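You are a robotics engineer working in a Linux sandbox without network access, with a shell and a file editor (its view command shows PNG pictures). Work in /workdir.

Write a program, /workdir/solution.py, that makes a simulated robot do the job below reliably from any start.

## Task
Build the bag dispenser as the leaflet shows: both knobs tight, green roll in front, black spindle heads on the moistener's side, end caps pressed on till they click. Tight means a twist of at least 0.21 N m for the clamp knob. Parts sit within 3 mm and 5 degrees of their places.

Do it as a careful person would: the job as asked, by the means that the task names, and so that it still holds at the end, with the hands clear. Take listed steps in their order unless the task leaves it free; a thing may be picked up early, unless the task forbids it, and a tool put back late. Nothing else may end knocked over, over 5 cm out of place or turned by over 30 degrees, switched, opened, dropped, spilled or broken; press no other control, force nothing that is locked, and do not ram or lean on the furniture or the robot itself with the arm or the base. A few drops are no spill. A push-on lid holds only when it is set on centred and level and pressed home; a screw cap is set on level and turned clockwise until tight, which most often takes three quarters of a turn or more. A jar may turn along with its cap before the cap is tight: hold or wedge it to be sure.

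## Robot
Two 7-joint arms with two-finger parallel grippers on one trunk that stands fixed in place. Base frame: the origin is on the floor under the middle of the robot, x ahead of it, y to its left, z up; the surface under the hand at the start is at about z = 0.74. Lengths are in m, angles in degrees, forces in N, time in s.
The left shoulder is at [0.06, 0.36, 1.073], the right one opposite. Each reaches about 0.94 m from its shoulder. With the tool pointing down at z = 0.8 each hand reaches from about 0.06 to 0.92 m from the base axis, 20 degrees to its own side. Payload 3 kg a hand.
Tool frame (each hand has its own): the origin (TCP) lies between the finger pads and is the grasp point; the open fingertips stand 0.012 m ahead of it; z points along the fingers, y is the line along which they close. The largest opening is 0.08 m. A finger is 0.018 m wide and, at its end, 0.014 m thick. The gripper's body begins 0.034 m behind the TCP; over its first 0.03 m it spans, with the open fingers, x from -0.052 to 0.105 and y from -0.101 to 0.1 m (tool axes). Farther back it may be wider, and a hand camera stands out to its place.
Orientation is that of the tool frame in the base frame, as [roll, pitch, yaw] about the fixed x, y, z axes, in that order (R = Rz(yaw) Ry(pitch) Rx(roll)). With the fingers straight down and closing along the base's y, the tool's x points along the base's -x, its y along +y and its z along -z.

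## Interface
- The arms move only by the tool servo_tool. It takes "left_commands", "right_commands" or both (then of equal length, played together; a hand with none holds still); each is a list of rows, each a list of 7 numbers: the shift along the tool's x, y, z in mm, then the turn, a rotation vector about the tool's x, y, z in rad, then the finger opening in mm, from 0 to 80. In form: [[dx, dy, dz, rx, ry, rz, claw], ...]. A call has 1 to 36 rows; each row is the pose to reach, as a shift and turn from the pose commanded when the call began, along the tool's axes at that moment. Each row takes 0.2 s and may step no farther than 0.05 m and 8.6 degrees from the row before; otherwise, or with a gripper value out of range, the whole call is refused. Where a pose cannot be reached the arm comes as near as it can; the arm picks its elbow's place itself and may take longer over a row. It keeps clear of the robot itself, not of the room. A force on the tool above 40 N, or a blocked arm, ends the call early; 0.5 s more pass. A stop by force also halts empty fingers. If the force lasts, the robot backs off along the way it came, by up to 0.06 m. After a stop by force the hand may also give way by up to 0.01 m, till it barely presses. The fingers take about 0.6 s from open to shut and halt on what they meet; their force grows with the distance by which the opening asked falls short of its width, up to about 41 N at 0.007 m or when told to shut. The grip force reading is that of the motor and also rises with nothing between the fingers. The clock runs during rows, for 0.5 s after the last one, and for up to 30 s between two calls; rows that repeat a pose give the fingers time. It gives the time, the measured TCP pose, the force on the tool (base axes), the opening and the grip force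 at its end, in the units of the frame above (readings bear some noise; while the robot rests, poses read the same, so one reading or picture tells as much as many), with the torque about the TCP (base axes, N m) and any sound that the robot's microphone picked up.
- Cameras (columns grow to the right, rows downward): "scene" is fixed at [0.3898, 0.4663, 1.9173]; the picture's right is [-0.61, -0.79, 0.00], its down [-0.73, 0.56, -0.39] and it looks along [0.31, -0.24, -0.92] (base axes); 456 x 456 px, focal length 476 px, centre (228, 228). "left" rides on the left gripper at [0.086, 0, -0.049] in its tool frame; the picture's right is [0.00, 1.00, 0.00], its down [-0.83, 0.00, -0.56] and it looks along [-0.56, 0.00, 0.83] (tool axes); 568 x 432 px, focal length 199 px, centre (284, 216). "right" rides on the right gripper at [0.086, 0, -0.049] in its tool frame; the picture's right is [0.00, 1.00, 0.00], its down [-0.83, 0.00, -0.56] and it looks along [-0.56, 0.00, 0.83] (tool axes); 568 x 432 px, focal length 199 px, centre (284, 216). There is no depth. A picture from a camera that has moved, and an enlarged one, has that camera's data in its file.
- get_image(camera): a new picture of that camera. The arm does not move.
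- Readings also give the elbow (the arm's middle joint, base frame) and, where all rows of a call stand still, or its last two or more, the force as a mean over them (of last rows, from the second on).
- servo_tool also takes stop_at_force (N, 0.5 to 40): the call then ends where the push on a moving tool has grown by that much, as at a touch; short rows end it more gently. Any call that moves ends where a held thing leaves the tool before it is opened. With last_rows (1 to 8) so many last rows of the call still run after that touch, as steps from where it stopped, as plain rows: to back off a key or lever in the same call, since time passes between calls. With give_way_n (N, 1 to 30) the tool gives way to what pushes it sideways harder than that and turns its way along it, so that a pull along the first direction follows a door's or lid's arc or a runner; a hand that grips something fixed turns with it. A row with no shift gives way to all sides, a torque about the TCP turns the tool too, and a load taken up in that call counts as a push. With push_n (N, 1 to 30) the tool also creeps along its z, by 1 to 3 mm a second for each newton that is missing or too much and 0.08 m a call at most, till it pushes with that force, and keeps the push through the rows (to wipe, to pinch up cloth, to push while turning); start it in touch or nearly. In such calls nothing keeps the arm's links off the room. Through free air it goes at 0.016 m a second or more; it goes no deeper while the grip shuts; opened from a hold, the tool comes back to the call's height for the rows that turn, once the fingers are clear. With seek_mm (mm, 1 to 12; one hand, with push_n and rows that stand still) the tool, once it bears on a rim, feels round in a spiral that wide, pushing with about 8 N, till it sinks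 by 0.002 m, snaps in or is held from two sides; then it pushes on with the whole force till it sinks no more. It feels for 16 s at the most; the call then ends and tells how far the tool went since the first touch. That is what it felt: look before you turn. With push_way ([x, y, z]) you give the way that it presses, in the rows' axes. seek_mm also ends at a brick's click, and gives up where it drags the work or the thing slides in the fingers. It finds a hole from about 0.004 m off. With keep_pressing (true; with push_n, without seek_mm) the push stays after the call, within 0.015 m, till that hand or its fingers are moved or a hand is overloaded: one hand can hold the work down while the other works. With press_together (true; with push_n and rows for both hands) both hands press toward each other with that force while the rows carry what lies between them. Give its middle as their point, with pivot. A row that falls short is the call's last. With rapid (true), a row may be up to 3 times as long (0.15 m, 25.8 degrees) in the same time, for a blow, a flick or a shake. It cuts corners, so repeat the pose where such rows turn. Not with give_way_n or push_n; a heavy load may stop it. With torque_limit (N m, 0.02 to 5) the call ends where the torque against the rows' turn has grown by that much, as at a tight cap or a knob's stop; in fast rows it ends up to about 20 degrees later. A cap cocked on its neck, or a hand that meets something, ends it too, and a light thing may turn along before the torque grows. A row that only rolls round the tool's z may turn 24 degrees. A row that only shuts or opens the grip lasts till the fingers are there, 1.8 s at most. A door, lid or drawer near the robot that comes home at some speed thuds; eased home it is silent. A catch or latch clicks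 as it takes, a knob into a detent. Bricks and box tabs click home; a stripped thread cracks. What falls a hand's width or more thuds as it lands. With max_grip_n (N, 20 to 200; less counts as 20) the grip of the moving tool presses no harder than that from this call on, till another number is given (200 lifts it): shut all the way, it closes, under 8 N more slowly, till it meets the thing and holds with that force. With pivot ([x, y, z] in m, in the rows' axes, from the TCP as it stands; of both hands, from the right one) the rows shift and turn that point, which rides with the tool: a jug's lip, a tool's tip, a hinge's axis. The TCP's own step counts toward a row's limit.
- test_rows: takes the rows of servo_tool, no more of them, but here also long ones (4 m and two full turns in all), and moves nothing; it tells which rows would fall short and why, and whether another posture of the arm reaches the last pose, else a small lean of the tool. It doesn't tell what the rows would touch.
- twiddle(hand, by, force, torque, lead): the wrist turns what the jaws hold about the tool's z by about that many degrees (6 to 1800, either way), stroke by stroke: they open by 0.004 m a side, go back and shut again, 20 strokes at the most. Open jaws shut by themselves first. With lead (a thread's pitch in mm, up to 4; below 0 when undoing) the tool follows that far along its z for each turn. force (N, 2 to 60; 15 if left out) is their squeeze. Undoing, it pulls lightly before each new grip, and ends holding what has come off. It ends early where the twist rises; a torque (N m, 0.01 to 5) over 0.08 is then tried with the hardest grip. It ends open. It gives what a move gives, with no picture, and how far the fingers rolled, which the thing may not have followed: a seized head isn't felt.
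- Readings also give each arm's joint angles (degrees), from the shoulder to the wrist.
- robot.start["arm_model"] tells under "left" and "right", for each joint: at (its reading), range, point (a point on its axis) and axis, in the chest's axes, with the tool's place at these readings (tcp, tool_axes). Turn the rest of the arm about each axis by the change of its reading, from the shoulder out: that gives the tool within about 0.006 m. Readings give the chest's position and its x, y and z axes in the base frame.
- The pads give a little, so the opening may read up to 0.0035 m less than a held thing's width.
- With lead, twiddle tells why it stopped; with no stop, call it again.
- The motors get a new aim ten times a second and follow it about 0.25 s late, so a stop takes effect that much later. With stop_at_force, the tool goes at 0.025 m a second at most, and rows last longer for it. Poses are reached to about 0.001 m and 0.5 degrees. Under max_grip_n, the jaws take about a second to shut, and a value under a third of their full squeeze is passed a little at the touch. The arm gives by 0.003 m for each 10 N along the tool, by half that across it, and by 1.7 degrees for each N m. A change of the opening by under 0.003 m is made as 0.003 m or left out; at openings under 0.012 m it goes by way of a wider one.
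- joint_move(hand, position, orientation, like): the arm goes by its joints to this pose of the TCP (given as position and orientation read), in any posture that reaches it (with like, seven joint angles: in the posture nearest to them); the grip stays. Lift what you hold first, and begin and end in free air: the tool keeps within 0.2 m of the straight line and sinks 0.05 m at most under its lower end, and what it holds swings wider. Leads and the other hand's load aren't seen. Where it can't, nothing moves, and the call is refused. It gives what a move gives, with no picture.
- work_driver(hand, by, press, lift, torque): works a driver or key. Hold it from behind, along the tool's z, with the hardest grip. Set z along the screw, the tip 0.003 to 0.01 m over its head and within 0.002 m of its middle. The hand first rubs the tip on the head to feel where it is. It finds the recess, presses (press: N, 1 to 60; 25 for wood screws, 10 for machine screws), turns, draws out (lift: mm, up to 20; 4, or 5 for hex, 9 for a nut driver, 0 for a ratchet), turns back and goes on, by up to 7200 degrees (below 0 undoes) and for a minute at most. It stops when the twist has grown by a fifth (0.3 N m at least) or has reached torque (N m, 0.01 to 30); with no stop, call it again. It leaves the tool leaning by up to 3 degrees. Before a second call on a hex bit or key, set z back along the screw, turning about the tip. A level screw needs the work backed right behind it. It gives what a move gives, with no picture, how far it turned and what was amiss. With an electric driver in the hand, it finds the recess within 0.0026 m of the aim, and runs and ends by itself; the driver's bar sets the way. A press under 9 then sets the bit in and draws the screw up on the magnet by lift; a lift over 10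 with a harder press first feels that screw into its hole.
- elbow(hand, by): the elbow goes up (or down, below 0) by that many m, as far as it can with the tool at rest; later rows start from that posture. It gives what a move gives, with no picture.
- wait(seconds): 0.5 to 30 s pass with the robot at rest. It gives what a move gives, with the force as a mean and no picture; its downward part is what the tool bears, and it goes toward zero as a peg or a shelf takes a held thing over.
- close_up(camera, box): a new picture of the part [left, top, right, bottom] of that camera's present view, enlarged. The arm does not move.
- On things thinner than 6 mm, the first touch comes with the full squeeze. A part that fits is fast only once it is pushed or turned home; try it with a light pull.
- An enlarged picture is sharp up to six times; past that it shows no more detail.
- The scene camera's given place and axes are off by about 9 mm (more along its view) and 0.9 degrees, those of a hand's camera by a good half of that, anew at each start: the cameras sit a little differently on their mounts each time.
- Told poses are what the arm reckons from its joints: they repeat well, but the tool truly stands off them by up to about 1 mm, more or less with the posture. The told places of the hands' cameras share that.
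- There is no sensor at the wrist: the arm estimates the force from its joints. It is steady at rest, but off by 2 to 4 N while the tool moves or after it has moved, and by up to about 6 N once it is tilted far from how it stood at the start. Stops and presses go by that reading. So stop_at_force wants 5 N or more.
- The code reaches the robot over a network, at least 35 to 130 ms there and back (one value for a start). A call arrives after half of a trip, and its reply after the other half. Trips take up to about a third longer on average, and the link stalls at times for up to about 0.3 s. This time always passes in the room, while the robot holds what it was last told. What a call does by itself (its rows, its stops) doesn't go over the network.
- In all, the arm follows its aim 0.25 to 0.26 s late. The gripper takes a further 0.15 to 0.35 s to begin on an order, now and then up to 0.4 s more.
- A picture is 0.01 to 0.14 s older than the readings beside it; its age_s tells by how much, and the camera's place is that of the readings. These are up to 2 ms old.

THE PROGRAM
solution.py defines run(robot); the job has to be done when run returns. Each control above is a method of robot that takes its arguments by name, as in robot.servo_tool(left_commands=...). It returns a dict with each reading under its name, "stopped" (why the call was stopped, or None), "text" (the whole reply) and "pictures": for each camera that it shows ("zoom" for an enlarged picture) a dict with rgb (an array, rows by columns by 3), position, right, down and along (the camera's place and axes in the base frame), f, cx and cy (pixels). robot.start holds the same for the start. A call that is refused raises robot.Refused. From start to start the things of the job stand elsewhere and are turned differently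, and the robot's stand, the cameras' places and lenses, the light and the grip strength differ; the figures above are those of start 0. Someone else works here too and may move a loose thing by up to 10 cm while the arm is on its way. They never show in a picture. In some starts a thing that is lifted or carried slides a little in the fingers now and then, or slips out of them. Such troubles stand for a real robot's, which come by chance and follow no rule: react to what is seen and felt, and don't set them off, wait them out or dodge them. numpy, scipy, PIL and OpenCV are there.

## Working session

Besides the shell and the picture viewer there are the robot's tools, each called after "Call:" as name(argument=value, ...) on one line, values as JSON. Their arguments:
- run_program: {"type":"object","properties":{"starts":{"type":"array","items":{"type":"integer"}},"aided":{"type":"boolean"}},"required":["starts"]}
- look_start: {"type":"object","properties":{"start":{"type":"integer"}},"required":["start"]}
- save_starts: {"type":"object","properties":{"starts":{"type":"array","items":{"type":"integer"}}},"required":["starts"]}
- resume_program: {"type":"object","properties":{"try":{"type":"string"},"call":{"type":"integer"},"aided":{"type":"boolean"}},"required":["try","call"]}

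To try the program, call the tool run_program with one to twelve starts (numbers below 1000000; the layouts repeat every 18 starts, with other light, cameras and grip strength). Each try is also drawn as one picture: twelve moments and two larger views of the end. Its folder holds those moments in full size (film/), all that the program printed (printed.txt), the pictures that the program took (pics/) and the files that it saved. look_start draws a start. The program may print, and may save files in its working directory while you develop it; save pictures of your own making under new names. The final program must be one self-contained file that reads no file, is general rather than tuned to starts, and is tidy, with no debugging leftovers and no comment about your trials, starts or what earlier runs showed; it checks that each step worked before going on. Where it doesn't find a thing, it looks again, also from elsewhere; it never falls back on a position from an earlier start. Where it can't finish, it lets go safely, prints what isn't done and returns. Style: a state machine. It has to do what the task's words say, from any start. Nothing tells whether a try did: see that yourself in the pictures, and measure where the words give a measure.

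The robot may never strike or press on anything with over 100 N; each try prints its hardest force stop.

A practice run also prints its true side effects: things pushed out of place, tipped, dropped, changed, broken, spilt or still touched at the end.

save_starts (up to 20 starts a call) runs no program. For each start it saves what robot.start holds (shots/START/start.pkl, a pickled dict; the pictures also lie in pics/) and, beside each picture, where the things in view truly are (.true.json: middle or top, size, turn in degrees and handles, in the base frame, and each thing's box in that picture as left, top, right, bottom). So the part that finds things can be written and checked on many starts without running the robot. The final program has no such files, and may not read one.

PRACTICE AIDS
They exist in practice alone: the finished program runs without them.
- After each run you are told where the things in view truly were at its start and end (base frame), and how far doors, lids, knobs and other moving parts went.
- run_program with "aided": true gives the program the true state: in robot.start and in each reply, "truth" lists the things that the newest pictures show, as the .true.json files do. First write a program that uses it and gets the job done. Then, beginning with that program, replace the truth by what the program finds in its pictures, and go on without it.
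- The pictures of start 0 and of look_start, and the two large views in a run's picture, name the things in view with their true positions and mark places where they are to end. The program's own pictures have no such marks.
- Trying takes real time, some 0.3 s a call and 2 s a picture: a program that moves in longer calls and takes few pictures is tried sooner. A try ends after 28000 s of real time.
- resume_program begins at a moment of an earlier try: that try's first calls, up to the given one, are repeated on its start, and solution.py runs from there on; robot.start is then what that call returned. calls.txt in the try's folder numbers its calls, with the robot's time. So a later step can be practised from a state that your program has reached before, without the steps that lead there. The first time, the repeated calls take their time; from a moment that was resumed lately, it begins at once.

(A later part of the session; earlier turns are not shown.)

```bash
cd /workdir && wc -l src/*.py && ls runs | tail -14
```

```text
    95 src/a_core.py
   318 src/b_shape.py
   419 src/c_vision.py
   183 src/d_arm.py
   298 src/e_world.py
   366 src/f_handling.py
   190 src/g_base.py
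   360 src/h_build.py
   149 src/i_job.py
  2378 total
057_start115
058_start115
059_start116
059_start117
059_start118
059_start119
059_start120
059_start121
060_start109
060_start110
060_start122
060_start123
060_start124
060_start125
```

```bash
cd /workdir && cat src/a_core.py src/d_arm.py
```

```text
"""Builds the bag dispenser of the leaflet with two arms.

The parts are found by colour, measured by fitting edge models to the hand cameras' pictures,
and put together by a state machine in which every step is checked before the next one begins.
Lengths are in metres and angles in degrees; the part drawings are in millimetres.
"""
import collections
import enum
import functools
import heapq
import itertools
import math

import cv2
import numpy as np
from scipy.spatial.transform import Rotation

MM = 0.001
TABLE = 0.74
HANDS = ("left", "right")
X, Y, Z = np.eye(3)
CLOUD_STEP = 0.006
FAR = 0.02


# ---------------------------------------------------------------- geometry

def rot(axis, degrees):
    return Rotation.from_rotvec(np.asarray(axis, float) * np.radians(degrees)).as_matrix()


def frame(position=(0, 0, 0), axes=np.eye(3)):
    pose = np.eye(4)
    pose[:3, :3], pose[:3, 3] = axes, position
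    return pose


def inv(pose):
    return frame(-pose[:3, :3].T @ pose[:3, 3], pose[:3, :3].T)


def apply(pose, points):
    return np.asarray(points, float) @ pose[:3, :3].T + pose[:3, 3]


def shifted(pose, shift):
    return frame(pose[:3, 3] + shift, pose[:3, :3])


def twist(values):
    return frame(values[:3], Rotation.from_rotvec(values[3:]).as_matrix())


def untwist(pose):
    return np.r_[pose[:3, 3], Rotation.from_matrix(pose[:3, :3]).as_rotvec()]


def gap(a, b):
    """Distance and angle between two poses."""
    change = untwist(inv(a) @ b)
    return np.linalg.norm(change[:3]), np.degrees(np.linalg.norm(change[3:]))


def unit(vector):
    return vector / (np.linalg.norm(vector, axis=-1, keepdims=True) + 1e-12)


def wrap(degrees, period=360.0):
    return (degrees + period / 2) % period - period / 2


def heading(vector):
    return np.degrees(np.arctan2(vector[1], vector[0]))


def flat(x, y, yaw, z=TABLE):
    return frame((x, y, z), rot(Z, yaw))


def drawn(x, y, z, yaw=0.0):
    """A pose given in the millimetres of a drawing."""
    return flat(x * MM, y * MM, yaw, z * MM)


def circle(axis, count):
    """Unit vectors all round an axis."""
    first = unit(np.cross(axis, Z if abs(axis[2]) < 0.9 else X))
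    angle = np.linspace(0, 2 * np.pi, count, endpoint=False)[:, None]
    return np.cos(angle) * first + np.sin(angle) * np.cross(axis, first)


def shares(length, step):
    """Evenly spread fractions of a length, without its ends, as a column."""
    count = int(length / step + 0.6)
    return (np.arange(count)[:, None] + 1) / (count + 1)


# ---------------------------------------------------------------- arms

DOWN = np.diag([-1.0, 1.0, -1.0])
MOUNT = frame((0.086, 0, -0.0492), Rotation.from_euler("ZYX", [90, 0, -34.22], degrees=True).as_matrix())
WRIST_BACK, WRIST_ASIDE, STRETCH, HALF_TURN = 0.207, 0.088, 0.712, 154.0
PARKED, PARKED_JOINTS = np.array([0.6, 0.52, 1.0]), [-17, 7, 0, 120, 0, 53, -17]
LEFT_THE_TOOL = "left the tool"


class Trouble(Exception):
    """A step has not worked out."""


class Lost(Trouble):
    def __init__(self, part):
        super().__init__(f"the {part.kind.name} is not where it was thought to be")
        part.doubted = True


def posture(position, turn, lean=(0, 0, 0)):
    """A tool pose: pointing down, turned about the vertical, then leant by a rotation vector in degrees."""
    return frame(position, Rotation.from_rotvec(np.radians(lean)).as_matrix() @ rot(Z, turn) @ DOWN)


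def lean_of(pose):
    return unit(np.cross(-Z, pose[:3, 2])) * np.degrees(np.arccos(np.clip(-pose[2, 2], -1, 1)))


class Arm:
    def __init__(self, robot, name):
        self.robot, self.name = robot, name
        self.side = 1 if name == "left" else -1
        self.shoulder = np.array([0.06, 0.36 * self.side, 1.073])
        self.other = None
        self.mount, self.table_tone = MOUNT, None
        self.load = self.width = self.pose = None
        self.read(robot.start)
        self.claw = min(self.opening / MM, 80.0)

    def read(self, reply):
        axes = Rotation.from_euler("xyz", reply[self.name + "_orientation"], degrees=True).as_matrix()
        before, self.pose = self.pose, frame(reply[self.name + "_position"], axes)
        self.opening = reply[self.name + "_gripper_width"]
        self.force = np.array(reply[self.name + "_contact_force"])
        self.torque = np.array(reply[self.name + "_torque"])
        self.joints = reply[self.name + "_joint angles"]
        if self.load:
            self.load.move_to(self.pose @ inv(before) @ self.load.pose)

    def call(self, control, **arguments):
        try:
            reply = getattr(self.robot, control)(**arguments)
        except self.robot.Refused as refusal:
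            raise Trouble(f"{control} was refused: {refusal}") from refusal
        self.read(reply)
        self.other.read(reply)
        for arm in (self, self.other):
            arm.mind_load(reply["stopped"] or "")
        return reply

    def mind_load(self, stopped):
        part, gone = self.load, LEFT_THE_TOOL in stopped and f"{self.other.name} hand" not in stopped
        if part and not self.claw and (gone or self.opening < self.width - 2.5 * MM):
            log('   SLIP', part.kind.name, stopped, self.opening, P(part.pose))  # DEV
            self.width = self.opening
            part.doubted = True
            if gone or self.opening < 2 * MM:
                self.let_go()
            raise Trouble(f"the {part.kind.name} has slipped in the fingers")

    def true_up(self, aside):
        """Corrects the camera's mount for seeing what is between the fingers off to one side, and leaves its far view as it is."""
        far = frame((0, 0, 0.3))
        self.mount = self.mount @ far @ frame(axes=rot(Y, np.degrees(aside / 0.2))) @ inv(far)
        self.load.pose = shifted(self.load.pose, -aside * self.pose[:3, 1])

    def let_go(self):
        if self.load:
            self.load.holder, self.load = None, None

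    def hand(self, opening=None):
        return draw_hand(round((self.opening if opening is None else opening) / MM), True)

    def middle_turn(self, pose):
        return heading(pose[:3, 3] - self.shoulder) - 45 * self.side

    def turn_of(self, pose):
        """The tool's turn about the vertical, counted so that it does not jump within the wrist's range."""
        upright = Rotation.from_rotvec(-np.radians(lean_of(pose))).as_matrix() @ pose[:3, :3]
        return self.middle_turn(pose) + wrap(heading(-upright[:, 0]) - self.middle_turn(pose))

    def strain(self, pose):
        """How near a pose is to the limits of the arm; it is in reach below 1."""
        fingers = pose[:3, 2]
        flange = pose[:3, 3] - WRIST_BACK * fingers - self.shoulder
        wrist = flange - WRIST_ASIDE * unit(flange - (flange @ fingers) * fingers)
        turn = abs(self.turn_of(pose) - self.middle_turn(pose)) + max(0.0, np.linalg.norm(lean_of(pose)) - 30)
        return max(1 + (np.linalg.norm(wrist) - STRETCH) / 0.04, 1 + (turn - HALF_TURN) / 30, 0)

    def drawn_in(self, pose):
        """A pose, moved toward the shoulder if it is a little too far out."""
        inward = unit((self.shoulder - pose[:3, 3]) * (1, 1, 0))
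        return min((shifted(pose, way * inward) for way in np.arange(0, 0.05, 0.01)), key=lambda pose: max(self.strain(pose), 1))

    def between(self, start, goal, step=0.03, swing=6.5):
        """Poses from start to goal that begin and end gently and turn the way that the wrist can."""
        first, last = (np.r_[pose[:3, 3], self.turn_of(pose), lean_of(pose)] for pose in (start, goal))
        change = last - first
        needed = max(np.linalg.norm(change[:3]) / step, np.linalg.norm(change[3:]) / swing)
        speeds = np.ones(int(needed) + 2)
        speeds[[0, -1]] = 0.5
        rows = first + np.cumsum(speeds)[:, None] / speeds.sum() * change
        return [posture(row[:3], row[3], row[4:]) for row in rows]

    def rows(self, poses, origin):
        twists = [untwist(inv(origin) @ pose) for pose in poses]
        return [[*(values[:3] / MM).tolist(), *values[3:].tolist(), float(self.claw)] for values in twists]

    def play(self, poses, origin=None, **options):
        """Runs through poses, counted from where the hand is or was last told to be; gives the last reply."""
        origin = self.pose if origin is None else origin
        while True:
            angles = [gap(origin, pose)[1] for pose in poses[:36]]
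            count = next((k for k, angle in enumerate(angles) if angle > 165), len(angles))
            reply = self.call("servo_tool", **{self.name + "_commands": self.rows(poses[:count], origin)}, **options)
            origin, poses = poses[count - 1], poses[count:]
            if reply["stopped"] or not poses:
                return reply

    def move(self, *goals, step=0.03):
        """Goes through free air."""
        for _ in range(2):
            corners = (self.pose, *goals)
            reply = self.play([pose for a, b in zip(corners, goals) for pose in self.between(a, b, step)])
            distance, angle = gap(self.pose, goals[-1])
            if not reply["stopped"] and distance < 0.005 and angle < 3:
                return
            log('   missed', D(inv(goals[-1]) @ self.pose), reply['text'].splitlines()[-1])  # DEV
            if not reply["stopped"] and np.linalg.norm(self.force) > 15:
                self.play([self.pose] * 3, goals[-1])
                raise Trouble(f"something is in the {self.name} hand's way")
            if LEFT_THE_TOOL not in (reply["stopped"] or ""):
                if reply["stopped"] or distance > 0.015 or angle > 6:
                    break
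                goals = goals[-1:]
        raise Trouble(f"the {self.name} hand did not get there: {reply['stopped'] or 'out of reach'}")

    def unwind(self):
        """An arm that has passed near its shoulder may be left with its elbow turned in, where it meets the other arm."""
        if abs(self.joints[2]) > 40:
            angles = Rotation.from_matrix(self.pose[:3, :3]).as_euler("xyz", degrees=True)
            self.call("joint_move", hand=self.name, position=self.pose[:3, 3].tolist(), orientation=angles.tolist(), like=PARKED_JOINTS)

    def settle(self, goal, within=0.25 * MM):
        """Takes out what a move has left over."""
        for _ in range(3):
            distance, angle = gap(self.pose, goal)
            if distance < within and angle < 0.2:
                break
            self.move(goal)

    def feel(self, shift, force, step=1.5 * MM):
        """Goes straight on slowly and stops at a touch; gives the reply."""
        count = int(np.linalg.norm(shift) / step) + 1
        return self.play([shifted(self.pose, shift * (k + 1) / count) for k in range(count)], stop_at_force=force)

    def set_claw(self, claw):
        self.claw = float(np.clip(claw, 0, 80))
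        return self.play([self.pose] * 3)

    def look(self, centre=None, radius=0.0):
        """A whole picture, or an enlarged one that holds a ball about a point."""
        if centre is None:
            return View(self, self.robot.get_image(camera=self.name)["pictures"][self.name])
        local = apply(inv(self.pose @ self.mount), centre)
        half_size = np.array([284.0, 216.0])
        scale = 199 / max(local[2], 0.02)
        half = half_size * np.clip(scale * radius / half_size[1], 1 / 6, 1)
        middle = np.clip(half_size + scale * local[:2], half, 2 * half_size - half)
        box = [*(middle - half).tolist(), *(middle + half).tolist()]
        return View(self, self.robot.close_up(camera=self.name, box=box)["pictures"]["zoom"])
```

```bash
cd /workdir && cat src/e_world.py
```

```text
# ---------------------------------------------------------------- the parts' places on the base

KNOB_SEAT, THREAD = BASE_TOP + FOOT_TOP, 7.0
AXIS, HEAD_END, CAP_END, CAP_SNAP = BASE_TOP + HOLE[1], 85.0, 87.0, 2.3
SKEW = -0.9  # how far a cheek can turn on its pins
MOISTENER_PLACE = drawn(*RING, BASE_TOP)


def cheek_place(side, skew=0.0):
    return drawn(side * PIN, 0, BASE_TOP, 90 - 90 * side + skew) @ drawn(WALL - PIN, 0, 0)


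def knob_place(side):
    return drawn(side * STUD, 0, KNOB_SEAT)


def roll_place(y):
    return drawn(0, y, AXIS - 4)


def spindle_place(y):
    return drawn(HEAD_END - 20, y, AXIS, 180)


def cap_place(y):
    return drawn(10 - CAP_END, y, AXIS - 0.7)


def plate_place(side):
    return drawn(-side * NOTCH * math.radians(SKEW), side * NOTCH, BASE_TOP + NOTCH_FLOOR - LAP, SKEW * (1 - PIN / WALL))


ROLLS = ((RED_ROLL, HOLE[0]), (GREEN_ROLL, -HOLE[0]))
PLATES = ((NOTICE, 1), (TONGUE, -1))
PLACES = ([(kind, place(side)) for kind, place in ((CHEEK, cheek_place), (KNOB, knob_place)) for side in (1, -1)]
          + [entry for roll, y in ROLLS for entry in ((roll, roll_place(y)), (SPINDLE, spindle_place(y)), (CAP, cap_place(y)))]
          + [(kind, plate_place(side)) for kind, side in PLATES] + [(MOISTENER, MOISTENER_PLACE)])
LAID_IN = (CHEEK, NOTICE, TONGUE, MOISTENER)
WAYS_IN = {KNOB: Z * THREAD, CAP: X * -5.0, SPINDLE: X * -6.0}


# ---------------------------------------------------------------- the table and what stands on it

STOCK = ((BASE, 1), (LEAFLET, 1), (CHEEK, 2), (RED_ROLL, 1), (GREEN_ROLL, 1), (FULL_REST, 1), (FULL_BLOCK, 1),
         (MOISTENER, 1), (KNOB, 2), (CAP, 2))
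MOVABLES = ((CHEEK, 2), (RED_ROLL, 1), (GREEN_ROLL, 1), (MOISTENER, 1), (REST, 1), (SPINDLE, 2), (KNOB, 2), (CAP, 2),
            (NOTICE, 1), (TONGUE, 1))
SLOTS = {NOTICE: drawn(0, SLOT, SLOT_FLOOR), TONGUE: drawn(0, -SLOT, SLOT_FLOOR)}
SURVEY = ((0.66, 0.46, 0), (0.74, 0.38, 140), (0.72, 0.20, 20), (0.66, 0.06, 75))
SURVEY_MIDDLE, SURVEY_HEIGHT = 0.1, 0.98
SURE = 0.3


def leanings(pose):
    """The poses that a plate may have in its slot."""
    return [pose @ frame(axes=rot(X, angle)) for angle in np.arange(-10, 11, 2.5)]


class World:
    """What is known of the things on the table, and how the hands get about between them."""

    def __init__(self, robot):
        self.left, self.right = self.arms = [Arm(robot, name) for name in HANDS]
        self.left.other, self.right.other = self.right, self.left
        self.things, self.tried = [], collections.Counter()
        self.base = self.block = self.top = None

    def all_of(self, kind):
        return [thing for thing in self.things if thing.kind is kind]

    def loose(self, kind):
        return [thing for thing in self.all_of(kind) if thing not in self.base.riders]

    def offset(self, part, place):
        """By how much a part is off its place, along the axes of the base."""
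        return (inv(self.base.pose) @ part.pose)[:3, 3] - place[:3, 3]

    def fitted(self, kind, place):
        return next((part for part in self.base.riders
                     if part.kind is kind and np.linalg.norm(self.offset(part, place)) < 0.012), None)

    def mount(self, part, place):
        if part.holder:
            part.holder.let_go()
        part.pose, part.doubted = self.base.pose @ place, False
        self.base.riders.append(part)
        self.tried.clear()

    def tour(self, shift=0.0):
        """Pictures of the whole table from both hands."""
        views = []
        self.park(self.right)
        for arm in (self.right, self.left):
            self.park(arm.other)
            for x, aside, turn in SURVEY:
                place = (x - shift, SURVEY_MIDDLE + arm.side * (aside + shift), SURVEY_HEIGHT)
                self.travel(arm, posture(place, -turn * arm.side))
                views.append(arm.look())
        return views

    def take_stock(self, views):
        """Finds every thing and the true places of the cameras; gives the kinds that were not all found."""
        for arm in self.arms:
            arm.mount, arm.table_tone = MOUNT, table_tone([view for view in views if view.arm is arm])
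        fit(Overview(views).find(BASE, 1, []), views, [], (8, 6, 5, 4, 3, 2, 2), arms=self.arms)
        overview = Overview(views)
        self.top, self.things = overview.top, []
        for kind, count in STOCK:
            self.things += overview.find(kind, count, self.things)
        missing = [kind for kind, count in STOCK if len(self.all_of(kind)) < count]
        if not missing:
            parts = [thing for thing in self.things if thing.kind is not LEAFLET]
            fit(parts, views, self.things, (3, 2, 1.5, 1.5), arms=self.arms)
            self.base = self.all_of(BASE)[0]
            self.unpack(*self.all_of(FULL_REST), *self.all_of(FULL_BLOCK))
        return missing

    def unpack(self, rest, block):
        """Tells apart the holders and what they hold."""
        self.block = Part(BLOCK, block.pose)
        self.block.riders = [Part(kind, block.pose @ slot) for kind, slot in SLOTS.items()]
        self.things = [thing for thing in self.things if thing not in (rest, block)] + [self.block, *self.block.riders]
        self.things += [Part(REST, rest.pose)] + [Part(SPINDLE, rest.pose @ drawn(*cradle)) for cradle in CRADLES]

    def retake_stock(self, views):
        """Looks whether the things are still where they were, and searches for the others; gives the kinds not found."""
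        overview, carriers = Overview(views, self.top), (self.base, self.block)
        for carrier in carriers:
            carrier.riders = [rider for rider in carrier.riders if not rider.doubted]
        carried = [thing for carrier in carriers for thing in (carrier, *carrier.riders)]
        others = [thing for thing in self.things if thing not in carried and thing.kind is not LEAFLET]
        self.things = self.all_of(LEAFLET) + carried
        missing = [carrier.kind for carrier in carriers if not self.follow(carrier, overview)]
        for thing in others:
            before = thing.pose
            fit([thing], views, self.things + [other for other in others if not other.doubted])
            if not thing.doubted and thing.support >= SURE and gap(before, thing.pose)[0] < 0.005:
                self.things.append(thing)
        for (kind, place), thing in itertools.product(PLACES, others):
            if thing.kind is kind and thing not in self.things and not self.fitted(kind, place):
                self.reclaim(thing, place, views)
        for kind, count in MOVABLES:
            if not self.search(views, kind, count, [thing.pose for thing in others if thing.kind is kind]):
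                missing.append(kind)
        return missing

    def follow(self, carrier, overview):
        """Finds the base or the block where it was, or where it has been moved to."""
        before, others = carrier.pose, [thing for thing in self.things if thing is not carrier and thing not in carrier.riders]
        kind = FULL_BLOCK if carrier is self.block and len(carrier.riders) > 1 else carrier.kind
        poses = [min(guess.pose, guess.pose @ drawn(0, 0, 0, 180), key=lambda pose: gap(before, pose)[1])
                 for guess in overview.find(kind, 1, others)]
        fit_best(carrier, [before] + poses, overview.views, others, ROUGH, ON_TABLE)
        if carrier.support < SURE:
            carrier.move_to(before)
        return carrier.support >= SURE

    def reclaim(self, part, place, views):
        """Looks whether a missing part is in a place on the base, or on its way into it, and then counts it as mounted."""
        before, way = part.pose, WAYS_IN.get(part.kind)
        places = [place] if way is None else [place @ drawn(*share * way) for share in np.linspace(0, 1, 8)]
        poses = [self.base.pose @ place for place in places]
        fit_best(part, poses[::3], views, self.things, FINE, ASTRAY)
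        if part.support >= SURE / 2:
            views = self.look_round(part)
            fit([self.base], views, self.things + [part], FINE, AS_SEEN)
            fit_best(part, poses, views, self.things, ROUGH[3:] + FINE[2:], ASTRAY)
            place = min(places, key=lambda place: np.linalg.norm(self.offset(part, place)))
            log('   reclaim', part.kind.name, part.support, self.offset(part, place) / MM)  # DEV
            if part.support >= SURE and np.linalg.norm(self.offset(part, place)) < (2.5 * MM if part.kind in LAID_IN else 5 * MM):
                self.things.append(part)
                return self.mount(part, place)
        part.pose = before

    def search(self, views, kind, count, hints):
        """Makes up the number of a kind, from the table upward; tells whether all are found."""
        hints = hints + leanings(self.block.pose @ SLOTS[kind])[::2] if kind in SLOTS else hints
        overview = Overview(views, self.top, list(self.things))
        for lift in (0.0, 0.02, 0.05, 0.09):
            short = count - len(self.all_of(kind))
            for guess in overview.find(kind, short + 1, self.things, hints, lift) if short else ():
                if len(self.all_of(kind)) < count and self.examine(guess):
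                    self.things.append(guess)
            hints = []
        return len(self.all_of(kind)) == count

    def examine(self, part):
        """Finds out from close by how a part lies; tells whether it is there."""
        views, ways, pose = self.look_round(part), part.kind.rests + part.kind.falls, part.pose
        if part.shape.radius < 0.04:
            poses = [part.turned(rot(Z, yaw) @ rest[:3, :3]) for rest, yaws in ways for yaw in yaws]
        else:
            poses = [part.turned(pose[:3, :3] @ rot(X, angle)) for angle in ((0, 8, -8, 180) if part.kind in SLOTS else (0,))]
        fit_best(part, poses, views, self.things, ROUGH + FINE[3:], TUMBLED)
        log('   examine', part.kind.name, round(part.support, 2), P(part.pose))  # DEV
        found = part.support >= SURE and not any(part.overlaps(thing) for thing in self.things)
        if found:
            self.settle(part, 2.5 * MM, 7)
        return found

    def settle(self, part, distance, angle):
        """Takes a part to be in its slot, or in one of its rests on the table, if it is nearly so."""
        if part.kind in SLOTS and self.in_slot(part):
            part.pose = flat(*part.pose[:2, 3], heading(part.pose[:3, 0]), TABLE + SLOT_FLOOR * MM)
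            self.block.riders.append(part)
            return
        spot = min((part.lying(rest) for rest, _ in part.kind.rests + part.kind.falls), key=lambda spot: gap(part.pose, spot) @ np.array([2000, 1]))
        if np.all(np.array(gap(part.pose, spot)) < (distance, angle)):
            part.pose = spot

    def in_slot(self, plate):
        x, y, z = (inv(self.block.pose) @ plate.pose)[:3, 3] / MM
        return abs(x) < 6 and abs(abs(y) - SLOT) < 5 and abs(z - SLOT_FLOOR) < 4 and plate.pose[2, 2] > 0.96

    def distance(self, shape, pose, skip=()):
        """How far a shape at a pose keeps from every thing, up to FAR."""
        middle = apply(pose, shape.middle)
        return min([clearance(shape, pose, thing.shape, thing.pose) for thing in self.things if thing not in skip
                    and np.linalg.norm(thing.middle - middle) < shape.radius + thing.shape.radius + FAR], default=FAR)

    def room(self, arm, tool, opening, skip=()):
        """How far a hand at a pose keeps from the things and the table."""
        hand = arm.hand(opening)
        return min(self.distance(hand, tool, skip), apply(tool, hand.cloud)[:, 2].min() - TABLE + 2 * MM)

    def room_laden(self, arm, tool):
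        room = self.room(arm, tool, max(arm.opening, arm.claw * MM), [arm.load])
        if arm.load:
            pose = tool @ inv(arm.pose) @ arm.load.pose
            height = apply(pose, arm.load.shape.cloud)[:, 2].min() - TABLE
            room = min(room, height, self.distance(arm.load.shape, pose, [arm.load]))
        return room

    def travel(self, arm, goal, claw=None):
        """Takes a hand and its load to a pose, as high over the things between as it has to be, and gently when laden."""
        arm.claw = arm.claw if claw is None else min(claw, 80.0)
        ends = arm.pose, goal
        wanted = [min(0.012, self.room_laden(arm, end) - 1 * MM) for end in ends]
        for height in max(end[2, 3] for end in ends) + np.arange(0, 0.2, 0.02):
            up, over = (arm.drawn_in(shifted(end, (height - end[2, 3]) * Z)) for end in ends)
            crossing = arm.between(up, over, 0.015, 6)
            needs = [min(0.012, *(room + np.linalg.norm(pose[:3, 3] - end[:3, 3]) / 4 for room, end in zip(wanted, ends)))
                     for pose in crossing]
            if all(self.room_laden(arm, pose) >= need for pose, need in zip(crossing, needs)):
                break
        corners = [pose for pose, end in ((up, arm.pose), (over, goal)) if gap(pose, end)[0] > 2 * MM]
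        arm.move(*corners, goal, step=0.015 if arm.load else 0.03)

    def park(self, arm):
        goal = posture(PARKED * (1, arm.side, 1), 0)
        if gap(arm.pose, goal)[0] > 0.02:
            self.travel(arm, goal)
            arm.unwind()

    def visit(self, arm, goal, claw=None):
        """Travels, once the other hand is out of the way."""
        nearest = min(arm.side * (pose[1, 3] - arm.other.pose[1, 3]) for pose in (arm.pose, goal))
        if nearest < 0.36 and not arm.other.load:
            self.park(arm.other)
        self.travel(arm, goal, claw)

    def look_round(self, part):
        """Close pictures of a part from up to three sides."""
        options = []
        for arm, lean in itertools.product(self.arms, (0, 15, 30)):
            outward = unit((part.middle - arm.shoulder) * (1, 1, 0))
            turns = arm.middle_turn(part.pose) + np.array([-110, 0, 110])
            tools = [[posture(part.middle, turn, lean * np.cross(outward, Z)) @ drawn(0, 0, -back - 0.6 * part.shape.radius / MM)
                      for back in (75, 105, 135, 165)] for turn in turns]
            tools = [next((tool for tool in row if arm.strain(tool) < 0.85 and self.room(arm, tool, 0.08) > 0.015), None) for row in tools]
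            options.append((arm, [tool for tool in tools if tool is not None], lean / 100 + gap(frame(arm.shoulder), part.pose)[0]))
        arm, tools, _ = min(options, key=lambda option: option[2] - len(option[1]))
        views = []
        for tool in tools:
            self.visit(arm, tool, 80)
            views.append(arm.look(part.middle, 1.1 * part.shape.radius + 0.015))
        return views

    def measure(self, arm, part, spreads=ROUGH[2:] + FINE[2:], play=ON_TABLE):
        """Looks closely at a part from where the hand is; tells whether it is there.

        An end cap looks much alike from all sides, and a plate leans either way in its slot, so each way is tried.
        """
        before, view = part.pose, arm.look(part.middle, 1.1 * part.shape.radius + 0.008)
        slotted, poses = part in self.block.riders, [before]
        if slotted:
            play, poses = ANY_WAY, leanings(before)
        elif part.kind is CAP and (part.holder or upright(part)):
            axis, angles = (before[:3, 2], (0, 180)) if part.holder else (Z, CLOCK)
            poses = [part.turned(rot(axis, angle) @ before[:3, :3]) for angle in angles]
        fit_best(part, poses, [view], self.things, spreads, play)
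        if slotted:
            part.pose = flat(*part.pose[:2, 3], heading(part.pose[:3, 0]), before[2, 3])
        if part.support < SURE:
            part.move_to(before)
        return part.support >= SURE
```

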